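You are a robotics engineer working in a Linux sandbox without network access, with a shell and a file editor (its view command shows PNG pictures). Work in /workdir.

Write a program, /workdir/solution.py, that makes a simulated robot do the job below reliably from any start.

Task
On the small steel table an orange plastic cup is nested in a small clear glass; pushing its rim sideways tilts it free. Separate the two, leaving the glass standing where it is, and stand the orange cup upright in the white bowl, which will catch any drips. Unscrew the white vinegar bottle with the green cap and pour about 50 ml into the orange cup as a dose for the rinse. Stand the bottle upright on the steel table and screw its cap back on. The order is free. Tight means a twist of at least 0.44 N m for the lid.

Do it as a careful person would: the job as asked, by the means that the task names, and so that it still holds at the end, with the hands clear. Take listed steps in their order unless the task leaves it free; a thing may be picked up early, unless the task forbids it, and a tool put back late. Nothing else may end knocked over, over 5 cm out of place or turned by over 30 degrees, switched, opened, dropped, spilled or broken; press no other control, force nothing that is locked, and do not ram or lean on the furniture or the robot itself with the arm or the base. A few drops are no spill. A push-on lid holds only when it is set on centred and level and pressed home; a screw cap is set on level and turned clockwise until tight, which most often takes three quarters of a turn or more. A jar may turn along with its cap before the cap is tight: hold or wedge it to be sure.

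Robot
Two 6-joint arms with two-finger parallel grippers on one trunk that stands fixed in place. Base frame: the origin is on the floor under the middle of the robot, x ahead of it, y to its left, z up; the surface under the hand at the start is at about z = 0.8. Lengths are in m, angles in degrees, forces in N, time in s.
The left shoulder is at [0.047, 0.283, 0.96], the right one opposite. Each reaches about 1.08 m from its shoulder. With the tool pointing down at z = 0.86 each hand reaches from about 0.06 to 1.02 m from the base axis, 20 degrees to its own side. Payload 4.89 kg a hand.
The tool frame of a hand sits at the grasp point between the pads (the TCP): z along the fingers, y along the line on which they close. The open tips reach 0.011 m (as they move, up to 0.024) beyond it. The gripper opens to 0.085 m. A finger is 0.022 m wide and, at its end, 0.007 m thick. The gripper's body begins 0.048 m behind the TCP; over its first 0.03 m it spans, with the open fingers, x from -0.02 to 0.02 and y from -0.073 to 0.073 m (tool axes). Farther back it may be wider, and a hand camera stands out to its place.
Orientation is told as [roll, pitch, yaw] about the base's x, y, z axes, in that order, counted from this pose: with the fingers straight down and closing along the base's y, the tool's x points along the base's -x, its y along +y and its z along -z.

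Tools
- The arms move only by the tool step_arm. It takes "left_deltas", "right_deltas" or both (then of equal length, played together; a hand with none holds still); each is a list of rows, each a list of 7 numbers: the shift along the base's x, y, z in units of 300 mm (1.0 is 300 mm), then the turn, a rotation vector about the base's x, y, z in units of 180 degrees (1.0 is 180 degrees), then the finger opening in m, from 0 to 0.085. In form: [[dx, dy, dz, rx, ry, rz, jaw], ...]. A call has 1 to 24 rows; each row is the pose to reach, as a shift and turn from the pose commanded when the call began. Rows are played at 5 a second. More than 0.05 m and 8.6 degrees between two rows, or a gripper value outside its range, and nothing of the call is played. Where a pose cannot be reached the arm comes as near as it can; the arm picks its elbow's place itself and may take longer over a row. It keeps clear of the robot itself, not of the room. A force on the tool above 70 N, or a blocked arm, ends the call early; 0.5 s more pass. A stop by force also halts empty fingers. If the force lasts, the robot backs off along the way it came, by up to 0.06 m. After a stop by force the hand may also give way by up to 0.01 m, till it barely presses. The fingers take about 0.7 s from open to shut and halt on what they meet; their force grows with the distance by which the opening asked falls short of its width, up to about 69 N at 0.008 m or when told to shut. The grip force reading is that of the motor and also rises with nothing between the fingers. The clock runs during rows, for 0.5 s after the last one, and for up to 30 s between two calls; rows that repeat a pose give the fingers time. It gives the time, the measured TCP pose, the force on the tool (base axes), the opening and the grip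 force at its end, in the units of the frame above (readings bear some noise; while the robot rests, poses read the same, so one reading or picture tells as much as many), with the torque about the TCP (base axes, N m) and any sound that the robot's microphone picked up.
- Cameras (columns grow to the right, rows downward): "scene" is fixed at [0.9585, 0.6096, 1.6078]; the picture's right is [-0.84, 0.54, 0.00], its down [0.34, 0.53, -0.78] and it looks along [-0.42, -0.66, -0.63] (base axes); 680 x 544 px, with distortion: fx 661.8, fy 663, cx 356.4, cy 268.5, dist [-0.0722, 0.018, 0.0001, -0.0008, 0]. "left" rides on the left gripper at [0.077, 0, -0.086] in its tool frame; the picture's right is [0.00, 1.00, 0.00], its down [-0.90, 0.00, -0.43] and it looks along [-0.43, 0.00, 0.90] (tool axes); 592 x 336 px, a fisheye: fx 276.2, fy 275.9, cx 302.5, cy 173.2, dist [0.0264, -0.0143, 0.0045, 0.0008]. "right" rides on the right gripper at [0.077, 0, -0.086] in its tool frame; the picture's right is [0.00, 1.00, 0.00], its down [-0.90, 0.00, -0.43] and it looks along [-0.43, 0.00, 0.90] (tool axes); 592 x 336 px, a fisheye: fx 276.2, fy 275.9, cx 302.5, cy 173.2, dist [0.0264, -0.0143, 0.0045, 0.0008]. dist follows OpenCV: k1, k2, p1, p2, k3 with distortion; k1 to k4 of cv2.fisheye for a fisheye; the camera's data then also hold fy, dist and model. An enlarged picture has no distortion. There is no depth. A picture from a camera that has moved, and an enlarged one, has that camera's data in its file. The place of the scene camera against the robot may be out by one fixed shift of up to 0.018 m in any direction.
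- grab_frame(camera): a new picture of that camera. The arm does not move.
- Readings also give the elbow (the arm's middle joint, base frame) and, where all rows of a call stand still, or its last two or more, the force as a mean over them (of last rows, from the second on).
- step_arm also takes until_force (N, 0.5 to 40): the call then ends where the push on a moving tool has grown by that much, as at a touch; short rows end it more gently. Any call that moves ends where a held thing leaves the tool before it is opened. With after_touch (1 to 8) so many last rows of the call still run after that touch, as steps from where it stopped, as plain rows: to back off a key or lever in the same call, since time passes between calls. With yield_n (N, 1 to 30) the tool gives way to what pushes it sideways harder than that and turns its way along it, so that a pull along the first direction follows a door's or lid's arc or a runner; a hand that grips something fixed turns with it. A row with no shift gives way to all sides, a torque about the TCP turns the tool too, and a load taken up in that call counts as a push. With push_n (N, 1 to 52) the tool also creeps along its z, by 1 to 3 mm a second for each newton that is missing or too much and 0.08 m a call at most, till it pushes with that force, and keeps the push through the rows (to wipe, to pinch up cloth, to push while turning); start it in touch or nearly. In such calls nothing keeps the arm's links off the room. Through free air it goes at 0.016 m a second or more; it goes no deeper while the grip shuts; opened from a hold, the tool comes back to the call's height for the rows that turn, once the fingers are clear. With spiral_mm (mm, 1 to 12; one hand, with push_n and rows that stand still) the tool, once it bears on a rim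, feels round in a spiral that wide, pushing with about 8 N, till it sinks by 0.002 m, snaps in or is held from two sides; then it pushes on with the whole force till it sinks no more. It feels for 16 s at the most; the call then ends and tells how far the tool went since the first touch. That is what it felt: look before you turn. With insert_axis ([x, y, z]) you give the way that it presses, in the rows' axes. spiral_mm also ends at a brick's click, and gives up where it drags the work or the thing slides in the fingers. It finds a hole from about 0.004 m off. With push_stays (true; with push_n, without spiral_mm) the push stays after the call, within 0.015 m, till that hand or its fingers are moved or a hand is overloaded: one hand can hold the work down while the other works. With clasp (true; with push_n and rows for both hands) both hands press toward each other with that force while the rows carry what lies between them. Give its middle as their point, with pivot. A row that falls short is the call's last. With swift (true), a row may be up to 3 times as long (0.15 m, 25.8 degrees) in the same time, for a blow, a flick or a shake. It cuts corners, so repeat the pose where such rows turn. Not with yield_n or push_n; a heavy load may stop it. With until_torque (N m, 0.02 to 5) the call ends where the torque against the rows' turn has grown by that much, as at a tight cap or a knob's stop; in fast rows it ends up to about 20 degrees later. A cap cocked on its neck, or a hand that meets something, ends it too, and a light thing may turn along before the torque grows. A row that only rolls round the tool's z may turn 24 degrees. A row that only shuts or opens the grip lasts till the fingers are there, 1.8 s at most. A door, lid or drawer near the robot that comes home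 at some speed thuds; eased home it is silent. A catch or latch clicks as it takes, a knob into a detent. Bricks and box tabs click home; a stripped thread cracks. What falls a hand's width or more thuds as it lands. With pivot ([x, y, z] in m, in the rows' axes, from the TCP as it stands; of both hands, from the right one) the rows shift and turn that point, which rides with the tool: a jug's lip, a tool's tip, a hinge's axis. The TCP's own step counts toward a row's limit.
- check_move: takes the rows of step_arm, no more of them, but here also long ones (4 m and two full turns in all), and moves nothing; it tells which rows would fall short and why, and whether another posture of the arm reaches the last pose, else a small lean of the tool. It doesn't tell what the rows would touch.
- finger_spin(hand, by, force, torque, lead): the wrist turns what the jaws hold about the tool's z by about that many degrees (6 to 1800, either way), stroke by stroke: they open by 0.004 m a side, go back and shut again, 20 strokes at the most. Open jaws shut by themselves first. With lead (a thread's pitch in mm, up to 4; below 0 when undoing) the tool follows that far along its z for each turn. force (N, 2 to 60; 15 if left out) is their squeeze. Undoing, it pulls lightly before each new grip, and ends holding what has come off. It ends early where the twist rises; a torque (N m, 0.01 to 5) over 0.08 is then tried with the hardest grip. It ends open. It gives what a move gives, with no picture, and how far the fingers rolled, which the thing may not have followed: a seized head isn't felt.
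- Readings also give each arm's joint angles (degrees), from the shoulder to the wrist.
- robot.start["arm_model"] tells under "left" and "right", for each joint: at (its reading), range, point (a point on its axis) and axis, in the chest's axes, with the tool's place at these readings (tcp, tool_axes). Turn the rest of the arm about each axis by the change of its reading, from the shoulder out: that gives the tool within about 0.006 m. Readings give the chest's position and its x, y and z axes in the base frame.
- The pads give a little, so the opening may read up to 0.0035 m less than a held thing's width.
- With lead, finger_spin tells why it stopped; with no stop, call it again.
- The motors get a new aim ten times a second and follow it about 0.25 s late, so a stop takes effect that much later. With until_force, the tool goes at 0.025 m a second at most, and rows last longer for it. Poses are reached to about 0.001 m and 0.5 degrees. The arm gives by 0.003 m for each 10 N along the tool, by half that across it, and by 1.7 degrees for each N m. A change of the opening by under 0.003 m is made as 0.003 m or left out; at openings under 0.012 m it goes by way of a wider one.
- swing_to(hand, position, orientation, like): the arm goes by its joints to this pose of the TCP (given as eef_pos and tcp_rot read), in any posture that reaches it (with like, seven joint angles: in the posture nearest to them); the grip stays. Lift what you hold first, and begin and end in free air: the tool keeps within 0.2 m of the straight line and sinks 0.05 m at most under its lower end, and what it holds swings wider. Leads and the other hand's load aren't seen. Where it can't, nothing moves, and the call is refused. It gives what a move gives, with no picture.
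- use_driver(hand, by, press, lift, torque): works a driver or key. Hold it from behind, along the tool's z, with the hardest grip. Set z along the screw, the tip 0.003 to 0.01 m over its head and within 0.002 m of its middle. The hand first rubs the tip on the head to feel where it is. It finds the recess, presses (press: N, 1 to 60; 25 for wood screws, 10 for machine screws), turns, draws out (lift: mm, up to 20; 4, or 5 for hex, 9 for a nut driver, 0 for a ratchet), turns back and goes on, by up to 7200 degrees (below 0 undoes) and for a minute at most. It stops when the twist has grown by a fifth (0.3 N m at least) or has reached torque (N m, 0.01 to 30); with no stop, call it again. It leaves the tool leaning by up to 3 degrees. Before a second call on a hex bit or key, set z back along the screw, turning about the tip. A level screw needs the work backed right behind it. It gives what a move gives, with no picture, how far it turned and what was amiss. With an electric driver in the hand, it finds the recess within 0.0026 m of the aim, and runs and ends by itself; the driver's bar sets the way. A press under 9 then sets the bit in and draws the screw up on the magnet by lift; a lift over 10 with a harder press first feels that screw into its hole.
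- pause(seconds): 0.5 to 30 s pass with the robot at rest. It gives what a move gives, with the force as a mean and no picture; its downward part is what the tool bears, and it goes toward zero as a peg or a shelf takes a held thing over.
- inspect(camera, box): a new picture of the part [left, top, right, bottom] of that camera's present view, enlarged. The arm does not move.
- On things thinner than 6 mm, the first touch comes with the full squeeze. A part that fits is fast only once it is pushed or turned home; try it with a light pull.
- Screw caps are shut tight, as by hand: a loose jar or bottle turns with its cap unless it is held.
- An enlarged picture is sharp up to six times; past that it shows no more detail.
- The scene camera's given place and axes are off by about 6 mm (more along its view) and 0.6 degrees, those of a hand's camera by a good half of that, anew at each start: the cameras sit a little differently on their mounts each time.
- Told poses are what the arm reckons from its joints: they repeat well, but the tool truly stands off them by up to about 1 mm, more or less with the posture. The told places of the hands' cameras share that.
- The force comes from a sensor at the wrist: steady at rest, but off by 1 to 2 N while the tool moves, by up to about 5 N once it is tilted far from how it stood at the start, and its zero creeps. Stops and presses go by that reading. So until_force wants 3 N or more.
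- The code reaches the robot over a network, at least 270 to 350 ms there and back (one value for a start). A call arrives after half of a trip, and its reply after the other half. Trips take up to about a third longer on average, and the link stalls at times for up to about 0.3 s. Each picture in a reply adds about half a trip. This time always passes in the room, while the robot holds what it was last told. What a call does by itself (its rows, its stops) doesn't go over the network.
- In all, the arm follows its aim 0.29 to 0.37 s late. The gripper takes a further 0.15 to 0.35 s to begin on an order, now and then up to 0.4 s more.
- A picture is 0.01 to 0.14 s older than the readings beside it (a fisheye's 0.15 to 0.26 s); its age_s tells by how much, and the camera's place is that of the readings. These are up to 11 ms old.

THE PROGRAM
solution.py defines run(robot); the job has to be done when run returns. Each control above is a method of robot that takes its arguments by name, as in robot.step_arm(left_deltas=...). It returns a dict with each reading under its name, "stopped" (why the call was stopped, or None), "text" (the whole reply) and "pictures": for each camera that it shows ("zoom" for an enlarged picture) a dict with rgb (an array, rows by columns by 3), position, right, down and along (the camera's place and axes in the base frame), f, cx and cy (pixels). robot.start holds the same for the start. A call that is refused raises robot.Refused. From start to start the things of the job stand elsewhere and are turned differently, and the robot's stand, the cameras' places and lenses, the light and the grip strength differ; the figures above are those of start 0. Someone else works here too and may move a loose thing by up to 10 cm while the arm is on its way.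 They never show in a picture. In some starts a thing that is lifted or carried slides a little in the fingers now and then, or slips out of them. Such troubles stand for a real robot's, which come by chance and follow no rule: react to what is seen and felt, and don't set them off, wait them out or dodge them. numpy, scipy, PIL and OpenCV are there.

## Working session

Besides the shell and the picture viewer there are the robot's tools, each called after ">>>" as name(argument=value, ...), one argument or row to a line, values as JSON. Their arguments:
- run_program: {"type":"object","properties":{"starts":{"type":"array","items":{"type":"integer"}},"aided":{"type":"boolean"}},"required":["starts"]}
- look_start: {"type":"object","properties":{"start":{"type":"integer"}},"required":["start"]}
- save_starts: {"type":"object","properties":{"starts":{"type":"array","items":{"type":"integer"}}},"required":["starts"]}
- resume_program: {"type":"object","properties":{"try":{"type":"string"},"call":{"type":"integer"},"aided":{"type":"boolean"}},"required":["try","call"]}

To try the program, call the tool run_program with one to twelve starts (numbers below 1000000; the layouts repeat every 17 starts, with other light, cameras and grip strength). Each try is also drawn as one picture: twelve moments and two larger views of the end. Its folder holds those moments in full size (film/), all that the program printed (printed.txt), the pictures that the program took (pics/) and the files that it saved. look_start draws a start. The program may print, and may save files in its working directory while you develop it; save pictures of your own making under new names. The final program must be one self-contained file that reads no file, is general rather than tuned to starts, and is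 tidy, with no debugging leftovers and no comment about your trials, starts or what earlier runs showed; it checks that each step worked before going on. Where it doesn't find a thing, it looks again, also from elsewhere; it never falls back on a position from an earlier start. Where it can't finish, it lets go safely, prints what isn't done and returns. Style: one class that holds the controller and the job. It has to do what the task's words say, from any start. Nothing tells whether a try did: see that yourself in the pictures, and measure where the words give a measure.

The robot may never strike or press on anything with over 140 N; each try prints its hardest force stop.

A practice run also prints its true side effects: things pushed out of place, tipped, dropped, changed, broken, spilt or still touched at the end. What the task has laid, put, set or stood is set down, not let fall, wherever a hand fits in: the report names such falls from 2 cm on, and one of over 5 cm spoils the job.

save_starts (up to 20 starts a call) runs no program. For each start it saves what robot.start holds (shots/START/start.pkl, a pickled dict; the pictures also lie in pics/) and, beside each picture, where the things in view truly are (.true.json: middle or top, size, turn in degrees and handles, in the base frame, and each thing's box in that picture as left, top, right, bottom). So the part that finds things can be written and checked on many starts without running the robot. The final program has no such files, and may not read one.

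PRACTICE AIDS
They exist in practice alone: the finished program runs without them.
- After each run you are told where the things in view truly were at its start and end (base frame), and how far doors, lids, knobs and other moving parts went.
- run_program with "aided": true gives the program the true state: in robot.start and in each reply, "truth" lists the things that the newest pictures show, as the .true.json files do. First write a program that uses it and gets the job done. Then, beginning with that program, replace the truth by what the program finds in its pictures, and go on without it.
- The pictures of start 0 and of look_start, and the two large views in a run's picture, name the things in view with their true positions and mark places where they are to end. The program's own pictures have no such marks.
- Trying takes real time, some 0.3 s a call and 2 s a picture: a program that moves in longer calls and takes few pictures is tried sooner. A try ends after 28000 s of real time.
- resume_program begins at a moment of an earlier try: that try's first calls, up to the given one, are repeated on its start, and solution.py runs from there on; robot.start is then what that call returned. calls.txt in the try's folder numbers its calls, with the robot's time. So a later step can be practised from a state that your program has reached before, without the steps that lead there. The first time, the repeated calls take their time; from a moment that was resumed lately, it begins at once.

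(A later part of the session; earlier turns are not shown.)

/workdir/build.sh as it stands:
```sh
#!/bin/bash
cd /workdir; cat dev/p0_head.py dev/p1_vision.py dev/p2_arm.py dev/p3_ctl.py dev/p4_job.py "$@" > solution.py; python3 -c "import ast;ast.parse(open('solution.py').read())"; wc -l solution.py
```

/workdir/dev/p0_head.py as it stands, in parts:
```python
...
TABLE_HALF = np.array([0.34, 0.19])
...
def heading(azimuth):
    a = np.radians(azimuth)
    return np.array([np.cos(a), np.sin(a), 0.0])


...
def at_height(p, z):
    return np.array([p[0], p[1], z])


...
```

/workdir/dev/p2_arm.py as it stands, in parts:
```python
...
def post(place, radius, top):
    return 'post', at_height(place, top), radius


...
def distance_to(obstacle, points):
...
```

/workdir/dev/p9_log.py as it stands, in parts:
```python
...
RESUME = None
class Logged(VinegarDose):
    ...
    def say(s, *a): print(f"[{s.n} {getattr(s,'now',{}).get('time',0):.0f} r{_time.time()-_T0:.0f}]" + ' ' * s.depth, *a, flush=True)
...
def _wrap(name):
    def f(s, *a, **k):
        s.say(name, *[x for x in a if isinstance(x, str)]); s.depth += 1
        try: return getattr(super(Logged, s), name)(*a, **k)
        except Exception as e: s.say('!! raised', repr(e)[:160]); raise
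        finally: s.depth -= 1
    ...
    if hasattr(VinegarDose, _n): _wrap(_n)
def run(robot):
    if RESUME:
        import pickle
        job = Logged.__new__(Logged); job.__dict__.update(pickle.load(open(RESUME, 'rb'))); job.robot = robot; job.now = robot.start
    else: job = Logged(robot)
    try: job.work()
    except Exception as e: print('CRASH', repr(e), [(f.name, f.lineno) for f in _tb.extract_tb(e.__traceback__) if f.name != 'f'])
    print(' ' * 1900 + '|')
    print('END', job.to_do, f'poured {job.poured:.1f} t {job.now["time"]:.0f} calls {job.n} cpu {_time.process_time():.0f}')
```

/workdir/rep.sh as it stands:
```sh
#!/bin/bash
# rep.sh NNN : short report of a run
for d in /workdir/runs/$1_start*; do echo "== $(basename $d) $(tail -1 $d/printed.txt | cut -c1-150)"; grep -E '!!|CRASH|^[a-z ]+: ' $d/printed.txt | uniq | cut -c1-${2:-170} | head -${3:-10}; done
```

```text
truly, at the start (base frame, m): dosing cup middle [0.74, 0.002, 0.843], turned 90.0 degrees; breakfast bowl middle [0.592, -0.169, 0.827], turned -157.0 degrees; cleaning vinegar bottle middle [0.362, -0.109, 0.904], turned -152.0 degrees; ware table top [0.6, -0.02, 0.8], turned 90.0 degrees; stud press lever middle [0.599, -0.43, 1.089], turned to -0.0 degrees (shut 0.0, open 19.0); press ram middle [0.64, -0.43, 0.991], slid to -0.0 (shut 0.0, open 0.042); apron strap middle [0.498, -0.425, 0.862], its own corners [[0.536, -0.559, 0.861], [0.544, -0.299, 0.861], [0.473, -0.293, 0.861], [0.464, -0.551, 0.862]], 100% lying open; lid middle [0.89, -0.32, 1.11], turned -100.0 degrees; press stud middle [0.73, -0.535, 0.863], turned 90.0 degrees; press stud middle [0.73, -0.56, 0.863], turned 90.0 degrees; lid middle [0.362, -0.109, 1.0], turned -152.0 degrees; coat button middle [0.7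, -0.62, 0.862], turned 90.0 degrees; softener bottle middle [0.89, -0.32, 0.989], turned -100.0 degrees; lost property tray middle [0.56, -0.69, 0.875], turned -90.0 degrees; small glass middle [0.74, 0.002, 0.825], turned 90.0 degrees; key on its ring middle [0.712, -0.711, 0.864], turned to 0.0 degrees (shut -100.0, open 100.0)
truly, at the end (base frame, m): dosing cup middle [0.592, -0.168, 0.839], turned 75.0 degrees; breakfast bowl middle [0.592, -0.169, 0.827], turned -157.0 degrees; cleaning vinegar bottle middle [0.363, -0.108, 0.904], turned -155.0 degrees; ware table top [0.6, -0.02, 0.8], turned 90.0 degrees; lid middle [0.363, -0.108, 1.001], turned -94.0 degrees; stud press lever middle [0.599, -0.43, 1.089], turned to -0.0 degrees (shut 0.0, open 19.0); press ram middle [0.64, -0.43, 0.991], slid to -0.0 (shut 0.0, open 0.042); apron strap middle [0.498, -0.425, 0.862], its own corners [[0.536, -0.559, 0.861], [0.544, -0.299, 0.861], [0.473, -0.293, 0.861], [0.464, -0.551, 0.862]], 100% lying open
truly, parts that move: stud press lever turns from 0 (shut) to 19 (open) degrees: -0 at the start, -0 to -0 on the way, -0 at the end; press ram slides from 0 (shut) to 42 (open) mm: -0 at the start, -0 to -0 on the way, -0 at the end; key on its ring turns from -100 (shut) to 100 (open) degrees: 0 at the start, 0 to 0 on the way, 0 at the end
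om two sides; the commanded pose is now the measured one'} [0.3639, -0.1071, 1.0162] 0.0353 [0.363, -0.108, 1.004] | rolled None
[202 350 r2022] tighten
[205 383 r2135]    stop: the twist at the wrist rose to the torque asked for | heard: None
[205 383 r2135]     finger_spin {'time': 383.2, 'fingers rolled': 264.0, 'strokes': 4} [0.3628, -0.1072, 1.0128] 0.0517 [0.363, -0.107, 1.001] | rolled 264.0
[207 386 r2150]    see bottle right 0.02 [ 0.3637 -0.1061  1.    ] sc 0.97 dz -2.4 err [0.7 0.9]
[207 386 r2150] let_go right
[208 390 r2159] let_go left
                                                                                                                                                                                                                                                                                                                                                                                                                                                                                                                                                                                                                                                                                                                                                                                                                                                                                                                                                                                                                                                                                                                                                                                                                                                                                                                                                                                                                                                                                                                                                                                                                                                                                                                                                                                                                                                                                                                    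                                                        |
END [] poured 51.8 t 401 calls 212 cpu 11

start 122: the program ran to its end; ended at 393 s after 212 calls; force stops 0; side effects: none; picture: runs/023_start122/film.png
truly, at the start (base frame, m): dosing cup middle [0.79, -0.08, 0.843], turned 90.0 degrees; breakfast bowl middle [0.569, 0.072, 0.827], turned 179.0 degrees; cleaning vinegar bottle middle [0.438, 0.035, 0.904], turned -138.0 degrees; ware table top [0.65, -0.02, 0.8], turned 90.0 degrees; lid middle [0.438, 0.035, 1.0], turned -138.0 degrees; stud press lever middle [0.649, -0.43, 1.089], turned to -0.0 degrees (shut 0.0, open 19.0); press ram middle [0.69, -0.43, 0.991], slid to -0.0 (shut 0.0, open 0.042); apron strap middle [0.548, -0.425, 0.862], its own corners [[0.586, -0.559, 0.861], [0.594, -0.299, 0.861], [0.523, -0.293, 0.861], [0.514, -0.551, 0.862]], 100% lying open; lid middle [0.94, -0.32, 1.11], turned -100.0 degrees
truly, at the end (base frame, m): dosing cup middle [0.57, 0.07, 0.839], turned 106.0 degrees; breakfast bowl middle [0.569, 0.072, 0.827], turned 179.0 degrees; cleaning vinegar bottle middle [0.438, 0.034, 0.904], turned -145.0 degrees; ware table top [0.65, -0.02, 0.8], turned 90.0 degrees; stud press lever middle [0.649, -0.43, 1.089], turned to -0.0 degrees (shut 0.0, open 19.0); lid middle [0.438, 0.034, 1.001], turned -140.0 degrees
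truly, parts that move: stud press lever turns from 0 (shut) to 19 (open) degrees: -0 at the start, -0 to -0 on the way, -0 at the end; press ram slides from 0 (shut) to 42 (open) mm: -0 at the start, -0 to -0 on the way, -0 at the end
6 r2207]    stop: stopped in row 18 (right hand): the force on the tool changed by as much as was asked; the commanded | heard: None
[201 338 r2212] tighten
[204 370 r2295]    stop: the twist at the wrist rose to the torque asked for | heard: None
[204 370 r2295]     finger_spin {'time': 370.4, 'fingers rolled': 254.0, 'strokes': 4} [0.4393, 0.034, 1.0132] 0.0519 [0.439, 0.034, 1.001] | rolled 254.0
[206 373 r2307]    see bottle right 0.02 [0.4378 0.0341 1.    ] sc 0.99 dz -1.0 err [-0.2  0.1]
[206 373 r2307] let_go right
[207 377 r2317] let_go left
                                                                                                                                                                                                                                                                                                                                                                                                                                                                                                                                                                                                                                                                                                                                                                                                                                                                                                                                                                                                                                                                                                                                                                                                                                                                                                                                                                                                                                                                                                                                                                                                                                                                        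                                                                                                                                                                                                                                                                                                    |
END [] poured 49.9 t 393 calls 212 cpu 12

start 123: the program ran to its end; ended at 444 s after 248 calls; force stops 0; side effects: none; picture: runs/023_start123/film.png
truly, at the start (base frame, m): dosing cup middle [0.656, 0.07, 0.843], turned 90.0 degrees; breakfast bowl middle [0.453, -0.075, 0.827], turned 96.0 degrees; cleaning vinegar bottle middle [0.281, 0.167, 0.904], turned -79.0 degrees; ware table top [0.6, 0.08, 0.8], turned 90.0 degrees; lid middle [0.281, 0.167, 1.0], turned -79.0 degrees; stud press lever middle [0.599, -0.33, 1.089], turned to -0.0 degrees (shut 0.0, open 19.0); press ram middle [0.64, -0.33, 0.991], slid to -0.0 (shut 0.0, open 0.042)
truly, at the end (base frame, m): dosing cup middle [0.454, -0.075, 0.839], turned 75.0 degrees; breakfast bowl middle [0.453, -0.075, 0.827], turned 95.0 degrees; cleaning vinegar bottle middle [0.39, 0.14, 0.904], turned -78.0 degrees; ware table top [0.6, 0.08, 0.8], turned 90.0 degrees; stud press lever middle [0.599, -0.33, 1.089], turned to -0.0 degrees (shut 0.0, open 19.0); lid middle [0.39, 0.14, 1.001], turned -109.0 degrees; press ram middle [0.64, -0.33, 0.991], slid to -0.0 (shut 0.0, open 0.042); apron strap middle [0.498, -0.325, 0.862], its own corners [[0.536, -0.459, 0.861], [0.544, -0.199, 0.861], [0.473, -0.193, 0.861], [0.464, -0.451, 0.862]], 100% lying open
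truly, parts that move: stud press lever turns from 0 (shut) to 19 (open) degrees: -0 at the start, -0 to -0 on the way, -0 at the end; press ram slides from 0 (shut) to 42 (open) mm: -0 at the start, -0 to -0 on the way, -0 at the end
s held from two sides; the commanded pose is now the measured one'} [0.3895, 0.1393, 1.0158] 0.0351 [0.389, 0.14, 1.004] | rolled None
[236 389 r2496] tighten
[239 421 r2580]    stop: the twist at the wrist rose to the torque asked for | heard: None
[239 421 r2580]     finger_spin {'time': 421.4, 'fingers rolled': 264.0, 'strokes': 4} [0.3906, 0.1403, 1.0124] 0.0521 [0.389, 0.14, 1.001] | rolled 264.0
[241 424 r2592]    see bottle right 0.02 [0.3919 0.1404 1.    ] sc 0.99 dz -0.4 err [1.9 0.4]
[241 424 r2592] let_go right
[244 433 r2610] let_go left
                                                                                                                                                                                                                                                                                                                                                                                                                                                                                                                                                                                                                                                                                                                                                                                                                                                                                                                                                                                                                                                                                                                                                                                                                                                                                                                                                                                                                                                                                                                                                                                                                                                                        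                                                                                                                                                                                                                                                                                                    |
END [] poured 52.3 t 444 calls 248 cpu 14

start 124: the program ran to its end; ended at 385 s after 229 calls; force stops 0; side effects: none; picture: runs/023_start124/film.png
truly, at the start (base frame, m): dosing cup middle [0.79, -0.105, 0.843], turned 90.0 degrees; breakfast bowl middle [0.727, 0.081, 0.827], turned 95.0 degrees; cleaning vinegar bottle middle [0.373, -0.097, 0.904], turned 19.0 degrees; ware table top [0.65, -0.02, 0.8], turned 90.0 degrees; stud press lever middle [0.649, -0.43, 1.089], turned to -0.0 degrees (shut 0.0, open 19.0); lid middle [0.373, -0.097, 1.0], turned 19.0 degrees; press ram middle [0.69, -0.43, 0.991], slid to -0.0 (shut 0.0, open 0.042); apron strap middle [0.548, -0.425, 0.862], its own corners [[0.586, -0.559, 0.861], [0.594, -0.299, 0.861], [0.523, -0.293, 0.861], [0.514, -0.551, 0.862]], 100% lying open
truly, at the end (base frame, m): dosing cup middle [0.728, 0.083, 0.839], turned 105.0 degrees; breakfast bowl middle [0.727, 0.081, 0.827], turned 95.0 degrees; cleaning vinegar bottle middle [0.374, -0.1, 0.904], turned 25.0 degrees; ware table top [0.65, -0.02, 0.8], turned 90.0 degrees; lid middle [0.374, -0.1, 1.001], turned 51.0 degrees; stud press lever middle [0.649, -0.43, 1.089], turned to -0.0 degrees (shut 0.0, open 19.0)
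truly, parts that move: stud press lever turns from 0 (shut) to 19 (open) degrees: -0 at the start, -0 to -0 on the way, -0 at the end; press ram slides from 0 (shut) to 42 (open) mm: -0 at the start, -0 to -0 on the way, -0 at the end
 from two sides; the commanded pose is now the measured one'} [0.3734, -0.1004, 1.0162] 0.0356 [0.374, -0.1, 1.004] | rolled None
[219 335 r2187] tighten
[222 367 r2281]    stop: the twist at the wrist rose to the torque asked for | heard: None
[222 367 r2281]     finger_spin {'time': 367.4, 'fingers rolled': 265.0, 'strokes': 4} [0.373, -0.1004, 1.0128] 0.0521 [0.374, -0.1, 1.001] | rolled 265.0
[224 370 r2291]    see bottle right 0.02 [ 0.3725 -0.0997  1.    ] sc 0.99 dz -0.6 err [-1.5  0.3]
[224 370 r2291] let_go right
[225 374 r2300] let_go left
                                                                                                                                                                                                                                                                                                                                                                                                                                                                                                                                                                                                                                                                                                                                                                                                                                                                                                                                                                                                                                                                                                                                                                                                                                                                                                                                                                                                                                                                                                                                                                                                                                                                        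                                                                                                                                                                                                                                                                                                    |
END [] poured 50.8 t 385 calls 229 cpu 12
```

```bash
cd /workdir && ./rep.sh 023
```

```text
== 023_start110 END [] poured 49.4 t 418 calls 225 cpu 12
== 023_start112 END [] poured 48.4 t 391 calls 213 cpu 11
[93 200 r573]  !! slid bottle [-1.2 -0.1 -2.2] tilt 50
== 023_start116 END [] poured 55.3 t 396 calls 225 cpu 12
== 023_start117 END [] poured 54.8 t 423 calls 224 cpu 13
[86 196 r511]   !! slid bottle [-4.5  0.9 -0.6] tilt 1
[185 313 r2273]  !! slid bottle [-1.3  0.8  2.4] tilt 1
== 023_start118 END [] poured 50.8 t 391 calls 215 cpu 12
== 023_start119 END [] poured 53.3 t 411 calls 226 cpu 14
== 023_start120 END [] poured 49.9 t 394 calls 219 cpu 11
== 023_start121 END [] poured 51.8 t 401 calls 212 cpu 11
== 023_start122 END [] poured 49.9 t 393 calls 212 cpu 12
[78 179 r475]   !! slid bottle [-11.4   0.1   1.2] tilt 0
== 023_start123 END [] poured 52.3 t 444 calls 248 cpu 14
== 023_start124 END [] poured 50.8 t 385 calls 229 cpu 12
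== 023_start20 END [] poured 49.9 t 384 calls 211 cpu 12
```

```bash
cd /workdir && python - <<'E'
s=open('dev/p9_log.py').read()
s=s.replace("def run(robot):\n    if RESUME","""_L = Logged
class Logged(_L):
    def shove(s, tag, name):
        done = s.__dict__.setdefault('shoved', [])
        if tag in done or name not in s.place: return
        done.append(tag)
        rng = np.random.default_rng(int(abs(s.robot.start['left_eef_pos'][0]) * 1e6) + len(done))
        r = dict(bottle=0.04, cup=0.07 if 'bowl' not in s.place else 0.04, bowl=0.07, cap=0.025)[name]
        for _ in range(200):
            new = s.place[name] + rng.uniform(0.06, 0.10) * heading(rng.uniform(0, 360))
            others = [post(p, dict(bowl=0.066, mug=0.06).get(k, 0.04), 1.0) for k, p in s.place.items() if k != name]
            if (np.abs(new - s.table)[:2] < TABLE_HALF - r).all() and all(distance_to(o, at_height(new, 0.81)) > r for o in others): break
        else: return
        s.say('!! shove', tag, name, np.round((new - s.place[name])[:2] * 1000))
        s.place[name] = new
        if name in s.glanced: s.glanced[name] = new
    def calibrate(s, hand):
        if not s.oriented: s.shove('cal', 'bottle')
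        return super().calibrate(hand)
    def plan_cup(s):
        s.shove('cup', 'cup'); return super().plan_cup()
    def glance(s, *names):
        super().glance(*names)
        import sys
        up = []; f = sys._getframe()
        while f: up.append(f.f_code.co_name); f = f.f_back
        if up[1] == 'hold_over_bowl': s.shove('bowl', 'bowl')
        if up[1] == 'take_bottle': s.shove('bottle', 'bottle')
        if up[1] == 'bring_bottle': s.shove('pour', 'cup')
    def fetch_cap(s):
        s.shove('cap', 'cap'); return super().fetch_cap()
def run(robot):
    if RESUME""")
s=s.replace("return getattr(super(Logged, s), name)","return getattr(super(_L, s), name)")
s=s.replace("print(' ' * 1900 + '|')","print('.' * 10)")
open('dev/p9_shove.py','w').write(s)
E
sed -i "s/print('\.' \* 10)/print(' ' * 1900 + '|')/" dev/p9_shove.py; ./build.sh dev/p9_shove.py; awk 'length>120' dev/p[0-4]*.py | wc -l; awk 'length>125' dev/p[0-4]*.py | wc -l; python -m pyflakes --version
```

```text
1934 solution.py
13
5
python3.13: No module named pyflakes
```

>>> run_program(
  starts=[125,126,127,128,129,130],
  aided=true,
)

```text
start 125: the program ran to its end; ended at 632 s after 346 calls; force stops 0; side effects: none; picture: runs/024_start125/film.png
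truly, at the start (base frame, m): dosing cup middle [0.739, 0.07, 0.843], turned 90.0 degrees; breakfast bowl middle [0.433, 0.203, 0.827], turned 15.0 degrees; cleaning vinegar bottle middle [0.477, 0.018, 0.904], turned -10.0 degrees; ware table top [0.65, 0.08, 0.8], turned 90.0 degrees; stud press lever middle [0.649, -0.33, 1.089], turned to -0.0 degrees (shut 0.0, open 19.0); lid middle [0.477, 0.018, 1.0], turned -10.0 degrees; press ram middle [0.69, -0.33, 0.991], slid to -0.0 (shut 0.0, open 0.042); apron strap middle [0.548, -0.325, 0.862], its own corners [[0.586, -0.459, 0.861], [0.594, -0.199, 0.861], [0.523, -0.193, 0.861], [0.514, -0.451, 0.862]], 100% lying open; lid middle [0.94, -0.22, 1.11], turned -100.0 degrees; small glass middle [0.739, 0.07, 0.825], turned 90.0 degrees
truly, at the end (base frame, m): dosing cup middle [0.414, 0.185, 0.839], turned 128.0 degrees; breakfast bowl middle [0.415, 0.178, 0.827], turned 19.0 degrees; cleaning vinegar bottle middle [0.48, 0.022, 0.904], turned -6.0 degrees; ware table top [0.65, 0.08, 0.8], turned 90.0 degrees; stud press lever middle [0.649, -0.33, 1.089], turned to -0.0 degrees (shut 0.0, open 19.0); lid middle [0.48, 0.022, 1.0], turned 50.0 degrees; press ram middle [0.69, -0.33, 0.991], slid to -0.0 (shut 0.0, open 0.042); apron strap middle [0.548, -0.325, 0.862], its own corners [[0.586, -0.459, 0.861], [0.594, -0.199, 0.861], [0.523, -0.193, 0.861], [0.514, -0.451, 0.862]], 100% lying open
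truly, parts that move: stud press lever turns from 0 (shut) to 19 (open) degrees: -0 at the start, -0 to -0 on the way, -0 at the end; press ram slides from 0 (shut) to 42 (open) mm: -0 at the start, -0 to -0 on the way, -0 at the end
 is held from two sides; the commanded pose is now the measured one'} [0.4802, 0.0226, 1.0161] 0.0348 [0.48, 0.022, 1.004] | rolled None
[336 582 r2258] tighten
[339 613 r2367]    stop: the twist at the wrist rose to the torque asked for | heard: None
[339 613 r2367]     finger_spin {'time': 613.4, 'fingers rolled': 259.0, 'strokes': 4} [0.4797, 0.0222, 1.0124] 0.052 [0.48, 0.022, 1.0] | rolled 259.0
[341 616 r2379]    see bottle right 0.02 [0.4794 0.0228 1.    ] sc 0.99 dz 0.7 err [-0.6  0.8]
[341 616 r2379] let_go right
[342 620 r2389] let_go left
                                                                                                                                                                                                                                                                                                                                                                                                                                                                                                                                                                                                                                                                                                                                                                                                                                                                                                                                                                                                                                                                                                                                                                                                                                                                                                                                                                                                                                                                                                                                                                                                                                                                        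                                                                                                                                                                                                                                                                                                    |
END [] poured 54.8 t 632 calls 346 cpu 25

start 126: the program ran to its end; ended at 288 s after 132 calls; force stops 0; side effects: none; picture: runs/024_start126/film.png
truly, at the start (base frame, m): dosing cup middle [0.74, -0.045, 0.843], turned 90.0 degrees; breakfast bowl middle [0.669, 0.105, 0.827], turned 104.0 degrees; cleaning vinegar bottle middle [0.496, -0.111, 0.904], turned -32.0 degrees; ware table top [0.6, 0.03, 0.8], turned 90.0 degrees; stud press lever middle [0.599, -0.38, 1.089], turned to -0.0 degrees (shut 0.0, open 19.0); lid middle [0.496, -0.111, 1.0], turned -32.0 degrees; press ram middle [0.64, -0.38, 0.991], slid to -0.0 (shut 0.0, open 0.042); apron strap middle [0.498, -0.375, 0.862], its own corners [[0.536, -0.509, 0.861], [0.544, -0.249, 0.861], [0.473, -0.243, 0.861], [0.464, -0.501, 0.862]], 100% lying open; lid middle [0.89, -0.27, 1.11], turned -100.0 degrees
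truly, at the end (base frame, m): dosing cup middle [0.668, 0.108, 0.839], turned 90.0 degrees; breakfast bowl middle [0.669, 0.105, 0.827], turned 104.0 degrees; cleaning vinegar bottle middle [0.494, -0.111, 0.904], turned -43.0 degrees; ware table top [0.6, 0.03, 0.8], turned 90.0 degrees; stud press lever middle [0.599, -0.38, 1.089], turned to -0.0 degrees (shut 0.0, open 19.0); lid middle [0.494, -0.111, 1.001], turned -130.0 degrees; press ram middle [0.64, -0.38, 0.991], slid to -0.0 (shut 0.0, open 0.042); apron strap middle [0.498, -0.375, 0.862], its own corners [[0.536, -0.509, 0.861], [0.544, -0.249, 0.861], [0.473, -0.243, 0.861], [0.464, -0.501, 0.862]], 100% lying open
truly, parts that move: stud press lever turns from 0 (shut) to 19 (open) degrees: -0 at the start, -0 to -0 on the way, -0 at the end; press ram slides from 0 (shut) to 42 (open) mm: -0 at the start, -0 to -0 on the way, -0 at the end
ped in row 17 (right hand): the force on the tool changed by as much as was asked; the commanded | heard: None
[121 236 r573] tighten
[124 268 r646]    stop: the twist at the wrist rose to the torque asked for | heard: None
[124 268 r646]     finger_spin {'time': 268.4, 'fingers rolled': 248.0, 'strokes': 4} [0.4953, -0.1115, 1.0136] 0.052 [0.495, -0.111, 1.001] | rolled 248.0
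[126 271 r654]    see bottle right 0.02 [ 0.4934 -0.1114  1.    ] sc 0.99 dz -1.0 err [-0.6 -0.4]
[126 271 r654] let_go right
[127 275 r662] let_go left
Not done: pour the dose
                                                                                                                                                                                                                                                                                                                                                                                                                                                                                                                                                                                                                                                                                                                                                                                                                                                                                                                                                                                                                                                                                                                                                                                                                                                                                                                                                                                                                                                                                                                                                                                                                                                                                                                                                                                                                                                                                                                                                                            |
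END [] poured 0.0 t 288 calls 132 cpu 14

start 127: the program ran to its end; ended at 456 s after 254 calls; force stops 0; side effects: none; picture: runs/024_start127/film.png
truly, at the start (base frame, m): dosing cup middle [0.754, -0.03, 0.843], turned 90.0 degrees; breakfast bowl middle [0.579, -0.105, 0.827], turned -84.0 degrees; cleaning vinegar bottle middle [0.435, -0.047, 0.904], turned 77.0 degrees; ware table top [0.65, -0.02, 0.8], turned 90.0 degrees; stud press lever middle [0.649, -0.43, 1.089], turned to -0.0 degrees (shut 0.0, open 19.0); press ram middle [0.69, -0.43, 0.991], slid to -0.0 (shut 0.0, open 0.042); apron strap middle [0.548, -0.425, 0.862], its own corners [[0.586, -0.559, 0.861], [0.594, -0.299, 0.861], [0.523, -0.293, 0.861], [0.514, -0.551, 0.862]], 100% lying open; lid middle [0.435, -0.047, 1.0], turned 77.0 degrees; lid middle [0.94, -0.32, 1.11], turned -100.0 degrees; softener bottle middle [0.94, -0.32, 0.989], turned -100.0 degrees; press stud middle [0.78, -0.535, 0.863], turned 90.0 degrees; press stud middle [0.78, -0.56, 0.863], turned 90.0 degrees
truly, at the end (base frame, m): dosing cup middle [0.58, -0.101, 0.839], turned 42.0 degrees; breakfast bowl middle [0.579, -0.105, 0.827], turned -84.0 degrees; cleaning vinegar bottle middle [0.434, -0.046, 0.904], turned 82.0 degrees; ware table top [0.65, -0.02, 0.8], turned 90.0 degrees; lid middle [0.434, -0.046, 1.001], turned 163.0 degrees; stud press lever middle [0.649, -0.43, 1.089], turned to -0.0 degrees (shut 0.0, open 19.0)
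truly, parts that move: stud press lever turns from 0 (shut) to 19 (open) degrees: -0 at the start, -0 to -0 on the way, -0 at the end; press ram slides from 0 (shut) to 42 (open) mm: -0 at the start, -0 to -0 on the way, -0 at the end
om two sides; the commanded pose is now the measured one'} [0.4323, -0.0464, 1.0158] 0.0352 [0.433, -0.046, 1.004] | rolled None
[244 406 r1719] tighten
[247 438 r1788]    stop: the twist at the wrist rose to the torque asked for | heard: None
[247 438 r1788]     finger_spin {'time': 438.0, 'fingers rolled': 257.0, 'strokes': 4} [0.4323, -0.0454, 1.0118] 0.052 [0.433, -0.045, 1.001] | rolled 257.0
[249 441 r1795]    see bottle right 0.02 [ 0.4327 -0.0449  1.    ] sc 0.99 dz 0.9 err [-0.3  1.1]
[249 441 r1795] let_go right
[250 445 r1801] let_go left
                                                                                                                                                                                                                                                                                                                                                                                                                                                                                                                                                                                                                                                                                                                                                                                                                                                                                                                                                                                                                                                                                                                                                                                                                                                                                                                                                                                                                                                                                                                                                                                                                                                                        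                                                                                                                                                                                                                                                                                                    |
END [] poured 51.3 t 456 calls 254 cpu 15

start 128: the program ran to its end; ended at 365 s after 222 calls; force stops 0; side effects: none; picture: runs/024_start128/film.png
truly, at the start (base frame, m): dosing cup middle [0.761, -0.03, 0.843], turned 90.0 degrees; breakfast bowl middle [0.422, 0.065, 0.827], turned -104.0 degrees; cleaning vinegar bottle middle [0.533, -0.152, 0.904], turned -77.0 degrees; ware table top [0.65, -0.02, 0.8], turned 90.0 degrees; stud press lever middle [0.649, -0.43, 1.089], turned to -0.0 degrees (shut 0.0, open 19.0); lid middle [0.533, -0.152, 1.0], turned -77.0 degrees; press ram middle [0.69, -0.43, 0.991], slid to -0.0 (shut 0.0, open 0.042); apron strap middle [0.548, -0.425, 0.862], its own corners [[0.586, -0.559, 0.861], [0.594, -0.299, 0.861], [0.523, -0.293, 0.861], [0.514, -0.551, 0.862]], 100% lying open
truly, at the end (base frame, m): dosing cup middle [0.425, 0.063, 0.839], turned 113.0 degrees; breakfast bowl middle [0.422, 0.065, 0.827], turned -104.0 degrees; cleaning vinegar bottle middle [0.533, -0.152, 0.904], turned -77.0 degrees; ware table top [0.65, -0.02, 0.8], turned 90.0 degrees; stud press lever middle [0.649, -0.43, 1.089], turned to -0.0 degrees (shut 0.0, open 19.0)
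truly, parts that move: stud press lever turns from 0 (shut) to 19 (open) degrees: -0 at the start, -0 to -0 on the way, -0 at the end; press ram slides from 0 (shut) to 42 (open) mm: -0 at the start, -0 to -0 on the way, -0 at the end
14)}
[214 346 r1415] fetch_cap
[214 346 r1415]  !! raised RuntimeError('the cap lies out of reach')
fetch cap: the cap lies out of reach
[214 346 r1415] !! recover
[216 350 r1425]   see cup scene None [0.423 0.063 0.874] sc 0.85 dz 0.0 err [-2.  0.]
[217 350 r1428] !! after {'bottle': ([0.533, -0.152, 0.904], 0, 217), 'cup': ([0.425, 0.063, 0.839], 0, 217), 'cap': ([0.661, 0.021, 0.811], 0, 217)}
[217 350 r1428] let_go right
[217 350 r1428] let_go left
Not done: stand the bottle up and screw its cap tight
                                                                                                                                                                                                                                                                                                                                                                                                                                                                                                                                                                                                                                                                                                                                                                                                                                                                                                                                                                                                                                                                                                                                                                                                                                                                                                                                                                                                                                                                                                                                                                                                                                                                                                                     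                                                                                                                                                                                                                                                       |
END ['stand the bottle up and screw its cap tight'] poured 51.3 t 365 calls 222 cpu 14

start 129: the program ran to its end; ended at 286 s after 135 calls; force stops 0; side effects: dosing cup tipped; picture: runs/024_start129/film.png
truly, at the start (base frame, m): dosing cup middle [0.79, 0.151, 0.843], turned 90.0 degrees; breakfast bowl middle [0.624, 0.015, 0.827], turned 91.0 degrees; cleaning vinegar bottle middle [0.473, 0.13, 0.904], turned -40.0 degrees; ware table top [0.65, 0.03, 0.8], turned 90.0 degrees; lid middle [0.473, 0.13, 1.0], turned -40.0 degrees; stud press lever middle [0.649, -0.38, 1.089], turned to -0.0 degrees (shut 0.0, open 19.0); press ram middle [0.69, -0.38, 0.991], slid to -0.0 (shut 0.0, open 0.042); apron strap middle [0.548, -0.375, 0.862], its own corners [[0.586, -0.509, 0.861], [0.594, -0.249, 0.861], [0.523, -0.243, 0.861], [0.514, -0.501, 0.862]], 100% lying open
truly, at the end (base frame, m): dosing cup middle [0.646, -0.02, 0.836], turned 47.0 degrees; breakfast bowl middle [0.648, -0.019, 0.827], turned 94.0 degrees; cleaning vinegar bottle middle [0.629, 0.102, 0.904], turned -149.0 degrees; ware table top [0.65, 0.03, 0.8], turned 90.0 degrees; stud press lever middle [0.649, -0.38, 1.089], turned to -0.0 degrees (shut 0.0, open 19.0); press ram middle [0.69, -0.38, 0.991], slid to -0.0 (shut 0.0, open 0.042)
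truly, parts that move: stud press lever turns from 0 (shut) to 19 (open) degrees: -0 at the start, -0 to -0 on the way, -0 at the end; press ram slides from 0 (shut) to 42 (open) mm: -0 at the start, -0 to -0 on the way, -0 at the end
 much as was asked; the commanded p | heard: None
[133 278 r679]  !! moved cup [0.634, 0.0, 0.877] [0.638, 0.007, 0.862] tilt 10 since call 132
[134 282 r700]  !! moved cup [0.638, 0.007, 0.862] [0.646, -0.02, 0.836] tilt 74 since call 133
[134 282 r700]  !! moved bowl [0.636, 0.002, 0.84] [0.648, -0.019, 0.827] tilt 0 since call 133
[134 282 r700]  !! moved bottle [0.608, 0.066, 0.929] [0.629, 0.102, 0.904] tilt 0 since call 133
Not done: pour the dose
Not done: stand the bottle up and screw its cap tight
                                                                                                                                                                                                                                                                                                                                                                                                                                                                                                                                                                                                                                                                                                                                                                                                                                                                                                                                                                                                                                                                                                                                                                                                                                                                                                                                                                                                                                                                                                                                                                                                                                                                                                                    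                                                                                                                                                                                                                                                        |
END ['stand the bottle up and screw its cap tight'] poured 0.0 t 286 calls 135 cpu 31

start 130: the program ran to its end; ended at 336 s after 210 calls; force stops 0; side effects: none; picture: runs/024_start130/film.png
truly, at the start (base frame, m): dosing cup middle [0.78, -0.03, 0.843], turned 90.0 degrees; breakfast bowl middle [0.414, 0.079, 0.827], turned -58.0 degrees; cleaning vinegar bottle middle [0.583, 0.119, 0.904], turned -120.0 degrees; ware table top [0.6, -0.02, 0.8], turned 90.0 degrees; lid middle [0.583, 0.119, 1.0], turned -120.0 degrees; stud press lever middle [0.599, -0.43, 1.089], turned to -0.0 degrees (shut 0.0, open 19.0); press ram middle [0.64, -0.43, 0.991], slid to -0.0 (shut 0.0, open 0.042); lid middle [0.89, -0.32, 1.11], turned -100.0 degrees; small glass middle [0.78, -0.03, 0.825], turned 90.0 degrees; apron strap middle [0.498, -0.425, 0.862], its own corners [[0.536, -0.559, 0.861], [0.544, -0.299, 0.861], [0.473, -0.293, 0.861], [0.464, -0.551, 0.862]], 100% lying open; softener bottle middle [0.89, -0.32, 0.989], turned -100.0 degrees
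truly, at the end (base frame, m): dosing cup middle [0.411, 0.077, 0.839], turned 103.0 degrees; breakfast bowl middle [0.41, 0.076, 0.827], turned -59.0 degrees; cleaning vinegar bottle middle [0.584, 0.118, 0.904], turned -122.0 degrees; ware table top [0.6, -0.02, 0.8], turned 90.0 degrees; stud press lever middle [0.599, -0.43, 1.089], turned to -0.0 degrees (shut 0.0, open 19.0); press ram middle [0.64, -0.43, 0.991], slid to -0.0 (shut 0.0, open 0.042); apron strap middle [0.498, -0.425, 0.862], its own corners [[0.536, -0.559, 0.861], [0.544, -0.299, 0.861], [0.473, -0.293, 0.861], [0.464, -0.551, 0.862]], 100% lying open
truly, parts that move: stud press lever turns from 0 (shut) to 19 (open) degrees: -0 at the start, -0 to -0 on the way, -0 at the end; press ram slides from 0 (shut) to 42 (open) mm: -0 at the start, -0 to -0 on the way, -0 at the end
203)}
[203 320 r1398] fetch_cap
[203 320 r1398]  !! raised RuntimeError('the cap lies out of reach')
fetch cap: the cap lies out of reach
[203 320 r1398] !! recover
[205 323 r1407]   see cup scene None [0.409 0.078 0.874] sc 0.73 dz 0.0 err [-2.  1.]
[206 323 r1410] !! after {'bottle': ([0.583, 0.118, 0.904], 0, 206), 'cup': ([0.411, 0.077, 0.839], 0, 206), 'cap': ([0.668, -0.01, 0.811], 0, 206)}
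[206 323 r1410] let_go right
[206 323 r1410] let_go left
Not done: stand the bottle up and screw its cap tight
                                                                                                                                                                                                                                                                                                                                                                                                                                                                                                                                                                                                                                                                                                                                                                                                                                                                                                                                                                                                                                                                                                                                                                                                                                                                                                                                                                                                                                                                                                                                                                                                                                                                                                                                                                                                                                                                                                                                                                            |
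END ['stand the bottle up and screw its cap tight'] poured 49.4 t 336 calls 210 cpu 15
```

```bash
cd /workdir; for s in 125 126 127 128 129 130; do echo "=== $s"; grep -E '!!|CRASH|^[a-z ]+: ' runs/024_start$s/printed.txt | grep -v '!! after\|!! recover\|!! raised' | uniq | cut -c1-170 | head -24; done
```

```text
=== 125
[1 3 r7]  !! shove cal bottle [ 3. 85.]
[20 36 r81]   !! shove cup cup [-16.  78.]
[48 85 r191]  !! shove bowl bowl [ 53. -61.]
[61 106 r247]  !! shove bottle bottle [60. 13.]
[97 206 r476]   !! shove pour cup [ 78. -53.]
[101 218 r506]   !! moved cup [0.431, 0.203, 0.839] [0.445, 0.219, 0.875] tilt 5 since call 100
[101 218 r506]   !! moved bowl [0.433, 0.203, 0.827] [0.446, 0.22, 0.839] tilt 37 since call 100
[102 218 r509]   !! slid bottle [-2.5  1.3 -0.3] tilt 2
pour: the cup is not where it is looked for
[132 281 r706]  !! moved cup [0.445, 0.217, 0.875] [0.414, 0.202, 0.846] tilt 39 since call 131
[132 281 r706]  !! moved bowl [0.444, 0.216, 0.839] [0.43, 0.198, 0.827] tilt 0 since call 131
[148 310 r837]   !! moved cup [0.414, 0.202, 0.846] [0.455, 0.204, 0.849] tilt 42 since call 147
[148 310 r837]   !! moved bowl [0.43, 0.198, 0.827] [0.429, 0.197, 0.839] tilt 38 since call 147
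pour: the cup is not where it is looked for
[179 372 r1211]  !! moved cup [0.455, 0.204, 0.848] [0.414, 0.185, 0.839] tilt 0 since call 178
[179 372 r1211]  !! moved bowl [0.428, 0.196, 0.839] [0.415, 0.178, 0.827] tilt 0 since call 178
[191 389 r1270]   !! glance moved cup [0.5097 0.1495 0.874 ] [0.413 0.187 0.874]
[196 402 r1309]   !! slid bottle [-3.6  0.5 -1.8] tilt 1
[309 534 r2102] !! shove cap cap [77.  2.]
=== 126
[1 4 r7]  !! shove cal bottle [-64.  12.]
[20 36 r81]   !! shove cup cup [-72. -64.]
[48 85 r195]  !! shove bowl bowl [-98.   5.]
[52 90 r212]  !! glance moved bowl [0.5701 0.1099 0.853 ] [0.669 0.105 0.853]
[62 107 r253]  !! shove bottle bottle [-75.  15.]
lay cap: there is no clear way for the right arm
=== 127
[1 4 r5]  !! shove cal bottle [-64. -15.]
[21 38 r85]   !! shove cup cup [-58. -71.]
[38 64 r148]  !! shove bowl bowl [-1. 70.]
[48 76 r184]  !! slid cup [-0.2  2.2 -1.2] tilt 3
[55 89 r214]  !! shove bottle bottle [78. 23.]
[97 206 r460]   !! shove pour cup [-21.  95.]
[220 358 r1587] !! shove cap cap [ 24. -90.]
=== 128
[1 4 r7]  !! shove cal bottle [-31.  73.]
[20 36 r82]   !! shove cup cup [-55. -43.]
[37 63 r153]  !! shove bowl bowl [ 46. -44.]
[43 72 r179]  !! slid cup [-0.5 -2.  -1.7] tilt 2
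[50 85 r211]  !! shove bottle bottle [-87.  20.]
[90 199 r457]   !! shove pour cup [  1. -63.]
[205 337 r1376] !! shove cap cap [62. 72.]
fetch cap: the cap lies out of reach
=== 129
[1 3 r5]  !! shove cal bottle [-93.   4.]
[21 38 r80]   !! shove cup cup [-46. -39.]
[49 85 r181]  !! shove bowl bowl [51. 82.]
[62 106 r230]  !! shove bottle bottle [-62. -40.]
[96 203 r444]   !! shove pour cup [ 44. -69.]
[99 211 r464]   !! moved cup [0.622, 0.015, 0.839] [0.634, 0.004, 0.866] tilt 7 since call 98
[99 211 r464]   !! moved bowl [0.624, 0.015, 0.827] [0.627, 0.014, 0.836] tilt 24 since call 98
[107 228 r514]   !! glance moved cup [ 0.668  -0.0539  0.874 ] [0.621 0.018 0.874]
pour: there is no room to pour
return bottle: there is no clear way for the left arm
put aside: there is no clear way for the left arm
[133 278 r679]  !! moved cup [0.634, 0.0, 0.877] [0.638, 0.007, 0.862] tilt 10 since call 132
[134 282 r700]  !! moved cup [0.638, 0.007, 0.862] [0.646, -0.02, 0.836] tilt 74 since call 133
[134 282 r700]  !! moved bowl [0.636, 0.002, 0.84] [0.648, -0.019, 0.827] tilt 0 since call 133
[134 282 r700]  !! moved bottle [0.608, 0.066, 0.929] [0.629, 0.102, 0.904] tilt 0 since call 133
=== 130
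[1 3 r6]  !! shove cal bottle [-33. -64.]
[20 36 r79]   !! shove cup cup [-60. -55.]
[37 62 r143]  !! shove bowl bowl [ 12. -83.]
[50 83 r202]  !! shove bottle bottle [-35. -77.]
[52 94 r218]  !! moved bottle [0.583, 0.119, 0.904] [0.583, 0.114, 0.905] tilt 2 since call 51
[52 94 r218]  !! moved cap [0.583, 0.119, 1.0] [0.584, 0.111, 1.001] tilt 2 since call 51
[58 108 r252]  !! moved bottle [0.584, 0.115, 0.905] [0.584, 0.119, 0.904] tilt 0 since call 57
[58 108 r252]  !! moved cap [0.584, 0.112, 1.001] [0.584, 0.119, 1.0] tilt 0 since call 57
[85 183 r422]   !! shove pour cup [ 68. -66.]
[88 190 r438]   !! moved cup [0.415, 0.08, 0.839] [0.412, 0.077, 0.839] tilt 0 since call 87
[88 190 r438]   !! moved bowl [0.414, 0.079, 0.827] [0.411, 0.076, 0.827] tilt 0 since call 87
[194 310 r1360] !! shove cap cap [-45.  66.]
fetch cap: the cap lies out of reach
```

```bash
cd /workdir && cat dev/replay.py dev/mock.py | cut -c1-200; grep -n -A12 'lay_cap' runs/024_start126/printed.txt | cut -c1-200 | head -30; ls runs/024_start126/s*.pkl
```

```text
# load a saved state into the kinematic mock: m=restore('020_start106',83)
exec(open('/workdir/dev/mock.py').read().split("if __name__")[0])
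def restore(run,n,wrist=None):
    s=pickle.load(open(f'/workdir/runs/{run}/s{n:03d}.pkl','rb')); S=int(run.split('start')[1])%17
    st,tab,P=layout(S); bot=Bot(st); m=Mock(bot,tab,{k:v for k,v in s['place'].items() if k in('bottle','cup','bowl','mug')})
    m.P.setdefault('bowl',m.P.get('cup')); m.__dict__.update({k:v for k,v in s.items() if k in m.__dict__})
    for h in HANDS:
        w=(wrist or {}).get(h,1); bot.put(h,*s['aim'][h],w); bot.r[h+'_width']={'cap':0.0355,'bottle':0.065,'cup':0.06}.get(s['holding'][h],s['jaw'][h])
    m.now=bot.r; return m
# kinematic mock: true places instead of pictures
import sys,pickle,json,time,traceback
for f in('p0_head','p1_vision','p2_arm'): exec(open(f'/workdir/dev/{f}.py').read())
exec(open('/workdir/dev/p3_ctl.py').read()+open('/workdir/dev/p4_job.py').read())
np.set_printoptions(precision=3,suppress=True,linewidth=200)
def layout(S):
    st=pickle.load(open(f'/workdir/shots/{S}/start.pkl','rb')); T={}
    for c in('scene','left','right'):
        for t in json.load(open(f'/workdir/shots/{S}/pics/000_{c}.true.json'))['things']: T.setdefault(t['name'],np.array(t.get('centre',t.get('top',[0,0,0])),float))
    P=dict(bottle=at_height(T['cleaning vinegar bottle'],CAP_Z),cup=at_height(T['dosing cup'],NESTED_RIM_Z),bowl=at_height(T['breakfast bowl'],BOWL_RIM[0]))
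    if 'breakfast cup' in T: P['mug']=at_height(T['breakfast cup'],MUG_RIM[0])
    return st,T['ware table'],P
class Bot:
    class Refused(Exception): pass
    def __init__(s,st):
        s.start=st; s.r={k:v for k,v in st.items() if k!='pictures'}; s.rows=0; s.calls=0; s.cmd={}; s.job=None; s.mingap={}
        for h in HANDS: s.cmd[h]=(np.array(st[h+'_eef_pos']),Rotation.from_euler('xyz',st[h+'_tcp_rot'],degrees=True).as_matrix()@TOOL_DOWN)
    def put(s,h,p,R,wrist=None):
        w=wrist or (1 if s.r[h+'_joint angles'][5]>0 else -1); q=arm_joints(h,p,R,w)
        if not np.isfinite(q).all() or (q<JOINT_LOW-5).any() or (q>JOINT_HIGH+5).any(): raise Exception(f'mock: {h} out of range {q} at {p}')
        s.cmd[h]=(p,R); s.r=dict(s.r); s.r[h+'_eef_pos']=list(p); s.r[h+'_tcp_rot']=list(Rotation.from_matrix(R@TOOL_DOWN).as_euler('xyz',degrees=True)); s.r[h+'_joint angles']=list(np.insert(q,2,0))
    def done(s,dt,**k):
        s.calls+=1; s.r=dict(s.r,time=s.r['time']+dt+0.85,stopped=None,text=''); s.r.update(k); return s.r
    def step_arm(s,left_deltas=None,right_deltas=None,**k):
        h='left' if left_deltas else 'right'; rows=np.array(left_deltas or right_deltas); assert 0<len(rows)<=24; p0,R0=s.cmd[h]; prev=np.zeros(7)
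        for r in rows:
            assert np.linalg.norm(r[:3]-prev[:3])*0.3<=0.05,'row too long'
            assert np.degrees((Rotation.from_rotvec(r[3:6]*np.pi)*Rotation.from_rotvec(prev[3:6]*np.pi).inv()).magnitude())<=8.6,'turn too big'
            prev=r; s.put(h,p0+r[:3]*0.3,Rotation.from_rotvec(r[3:6]*np.pi).as_matrix()@R0)
        j=rows[-1,6]; s.r[h+'_width']={0.057:0.061,0.054:0.0635}.get(round(j,4),0.0347 if j<0.034 else j); s.rows+=len(rows)
        return s.done(len(rows)*0.2)
    def pause(s,seconds): return s.done(seconds)
    def swing_to(s,hand,position,orientation,like):
        s.put(hand,np.array(position),Rotation.from_euler('xyz',orientation,degrees=True).as_matrix()@TOOL_DOWN,1 if like[5]>0 else -1); return s.done(4)
    def finger_spin(s,hand,by,**k):
        s.r[hand+'_width']=0.0347 if by<0 else 0.052; return s.done(20,text='come off torque asked',**{'fingers rolled':260})
class Mock(VinegarDose):
    def __init__(s,bot,tab,P): super().__init__(bot); s.P=P; s.tab=tab; s.vol=0; s.log=[]
    def picture(s,camera,middle=None,radius=None): s.robot.done(0); return s.camera_at(camera)
    def sight(s,view,name,within=None):
        if name=='cap': return dict(place=s.place['cap'],free=s.place['cap'],score=1,view=view)
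        if name not in s.P: return None
        p=s.P[name] if name!='cup' or 'glass' not in s.place else at_height(s.P['bowl'],STOOD_RIM_Z)
        if name=='bottle' and s.cap!='on': p=at_height(p,0.985)
        if within and apart(p,s.place[name])>within: return None
        return dict(place=p,free=p,score=1,view=view)
    def seen_in_hand(s,hand,name,mark): return mark
    def feel(s,hand,p,force=6,speed=0.02):
        if force==7 or (force==4 and speed==0.012): s.line(hand,s.aim[hand][0]-0.015*UP); return True
        if speed==0.008: s.line(hand,p+0.008*UP); return True
        return super().feel(hand,p,force,speed)
    def glass_stayed(s,lift): return True
    def gauge(s):
        s.vol=min(52,s.vol+max(0,s.tilt-95)*3); s.poured=s.vol; s.call('pause',seconds=0)
    def plan_cup(s):
        r=super().plan_cup(); s.log.append(f'cup:{r[0][0]} lean {np.degrees(np.arccos(-r[1][2,2])):.0f}'); return r
    def plan_bottle(s,place):
        t=time.time(); r=super().plan_bottle(place)
        s.log.append(f'w{r[0]} az {np.degrees(np.arctan2(r[1][1,2],r[1][0,2])):.0f} dip {-np.degrees(np.arcsin(r[1][2,2])):.0f} ({time.time()-t:.1f}s)' if r else 'none')
        return r
    def follow(s,hand,path,**k):
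        L=np.linalg.norm(np.diff(path[0],axis=0),axis=1).sum(); D=np.linalg.norm(path[0][0]-path[0][-1])
        if L>D+0.45: s.log.append(f'LONG {hand[0]} {s.holding[hand]} {L:.2f}/{D:.2f}')
        return super().follow(hand,path,**k)
    def better_place(s):
        r=super().better_place(); s.goal=r; s.log.append(f'MOVE {r[:2]}'); return r
    def set_down(s,hand,opening):
        if s.holding[hand]=='bottle' and opening==0.056: s.P['bottle']=at_height(s.goal,CAP_Z)
        super().set_down(hand,opening)
    def attempt(s,step,*a):
        step(*a); return True
    def lay_cap(s):
        super().lay_cap(); s.log.append(f"cap {s.place['cap'][:2]-s.place['bottle'][:2]}")
    def bring_bottle(s):
        v=super().bring_bottle(); u=s.tipping[1]; s.log.append(f'to {s.tipping[0]} az {np.degrees(np.arctan2(u[1,2],u[0,2])):.0f}'); return v
def trial(S,seed=None,verbose=False):
    st,tab,P=layout(S); global find_table; find_table=lambda v:tab
    what=''
    if seed is not None:
        g=np.random.default_rng(seed); R=dict(bottle=0.033,cup=0.036,bowl=0.064,mug=0.05)
        while True:
            n=['bottle','cup','bowl'][g.integers(3)]; p=P[n]+heading(g.uniform(0,360))*g.uniform(0.05,0.1)
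            if (np.abs(p-tab)[:2]<TABLE_HALF-R[n]).all() and all(apart(p,P[m])>R[n]+R[m]+0.02 for m in P if m!=n): break
        P[n]=p; what=n
    bot=Bot(st); m=Mock(bot,tab,P); t=time.time(); res='ok'
    try: m.work()
    except Exception as e:
        res='FAIL '+str(e)[:90]+' @ '+'>'.join(f.name for f in traceback.extract_tb(e.__traceback__)[3:6])
        if verbose: traceback.print_exc()
    print(S,seed,what,'B',P['bottle'][:2],'W',P['bowl'][:2],'C',P['cup'][:2],res,'|',' '.join(m.log),f'| t {bot.r["time"]:.0f} calls {bot.calls} cpu {time.time()-t:.0f}',flush=True)
    return res=='ok'
if __name__=='__main__':
    a=sys.argv[1:]
    if a[0]=='r':
        print(sum(trial(k%17,k) for k in range(int(a[1]),int(a[2]))))
    elif a[0]=='v': trial(int(a[1])%17,int(a[1]) if len(a)>2 else None,True)
    else:
        for S in a: trial(int(S))
81:[88 188 r411] lay_cap
82-[89 188 r414]    see cup scene None [0.667 0.109 0.874] sc 0.87 dz 0.0 err [-1.  1.]
83-[89 188 r415]  !! raised RuntimeError('there is no clear way for the right arm')
84-lay cap: there is no clear way for the right arm
85-[89 188 r415] !! recover
86-[91 192 r426]   see cup scene None [0.667 0.109 0.874] sc 0.87 dz 0.0 err [-1.  1.]
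87-[92 192 r430] !! after {'bottle': ([0.496, -0.112, 0.904], 0, 92), 'cup': ([0.668, 0.108, 0.839], 0, 92), 'cap': ([0.495, -0.112, 1.044], 0, 92)}
88:[92 192 r430] lay_cap
89-[93 192 r433]    see cup scene None [0.667 0.109 0.874] sc 0.87 dz 0.0 err [-1.  1.]
90-[93 192 r434]  !! raised RuntimeError('there is no clear way for the right arm')
91-lay cap: there is no clear way for the right arm
92-[93 192 r434] !! recover
93-[95 198 r444]   see cup scene None [0.667 0.109 0.874] sc 0.87 dz 0.0 err [-1.  1.]
94-[96 198 r447] !! after {'bottle': ([0.496, -0.112, 0.904], 0, 96), 'cup': ([0.668, 0.108, 0.839], 0, 96), 'cap': ([0.495, -0.112, 1.044], 0, 96)}
95:[96 198 r447] lay_cap
96-[97 198 r450]    see cup scene None [0.667 0.109 0.874] sc 0.87 dz 0.0 err [-1.  1.]
97-[97 198 r451]  !! raised RuntimeError('there is no clear way for the right arm')
98-lay cap: there is no clear way for the right arm
99-[97 198 r451] !! recover
100-[99 203 r460]   see cup scene None [0.667 0.109 0.874] sc 0.87 dz 0.0 err [-1.  1.]
101-[100 203 r463] !! after {'bottle': ([0.496, -0.112, 0.904], 0, 100), 'cup': ([0.668, 0.108, 0.839], 0, 100), 'cap': ([0.495, -0.112, 1.044], 0, 100)}
102:[100 203 r463] lay_cap
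103-[101 203 r467]    see cup scene None [0.667 0.109 0.874] sc 0.87 dz 0.0 err [-1.  1.]
104-[101 203 r468]  !! raised RuntimeError('there is no clear way for the right arm')
105-lay cap: there is no clear way for the right arm
106-[101 203 r468] !! recover
107-[103 208 r480]   see cup scene None [0.667 0.109 0.874] sc 0.87 dz 0.0 err [-1.  1.]
108-[104 208 r483] !! after {'bottle': ([0.496, -0.112, 0.904], 0, 104), 'cup': ([0.668, 0.108, 0.839], 0, 104), 'cap': ([0.495, -0.112, 1.044], 0, 104)}
109-[104 208 r483] seat_cap
110-[104 208 r483]  line_up_cap
runs/024_start126/s000.pkl
runs/024_start126/s020.pkl
runs/024_start126/s047.pkl
runs/024_start126/s061.pkl
runs/024_start126/s081.pkl
runs/024_start126/s088.pkl
runs/024_start126/s092.pkl
runs/024_start126/s096.pkl
runs/024_start126/s100.pkl
runs/024_start126/s104.pkl
runs/024_start126/s121.pkl
runs/024_start126/s126.pkl
```

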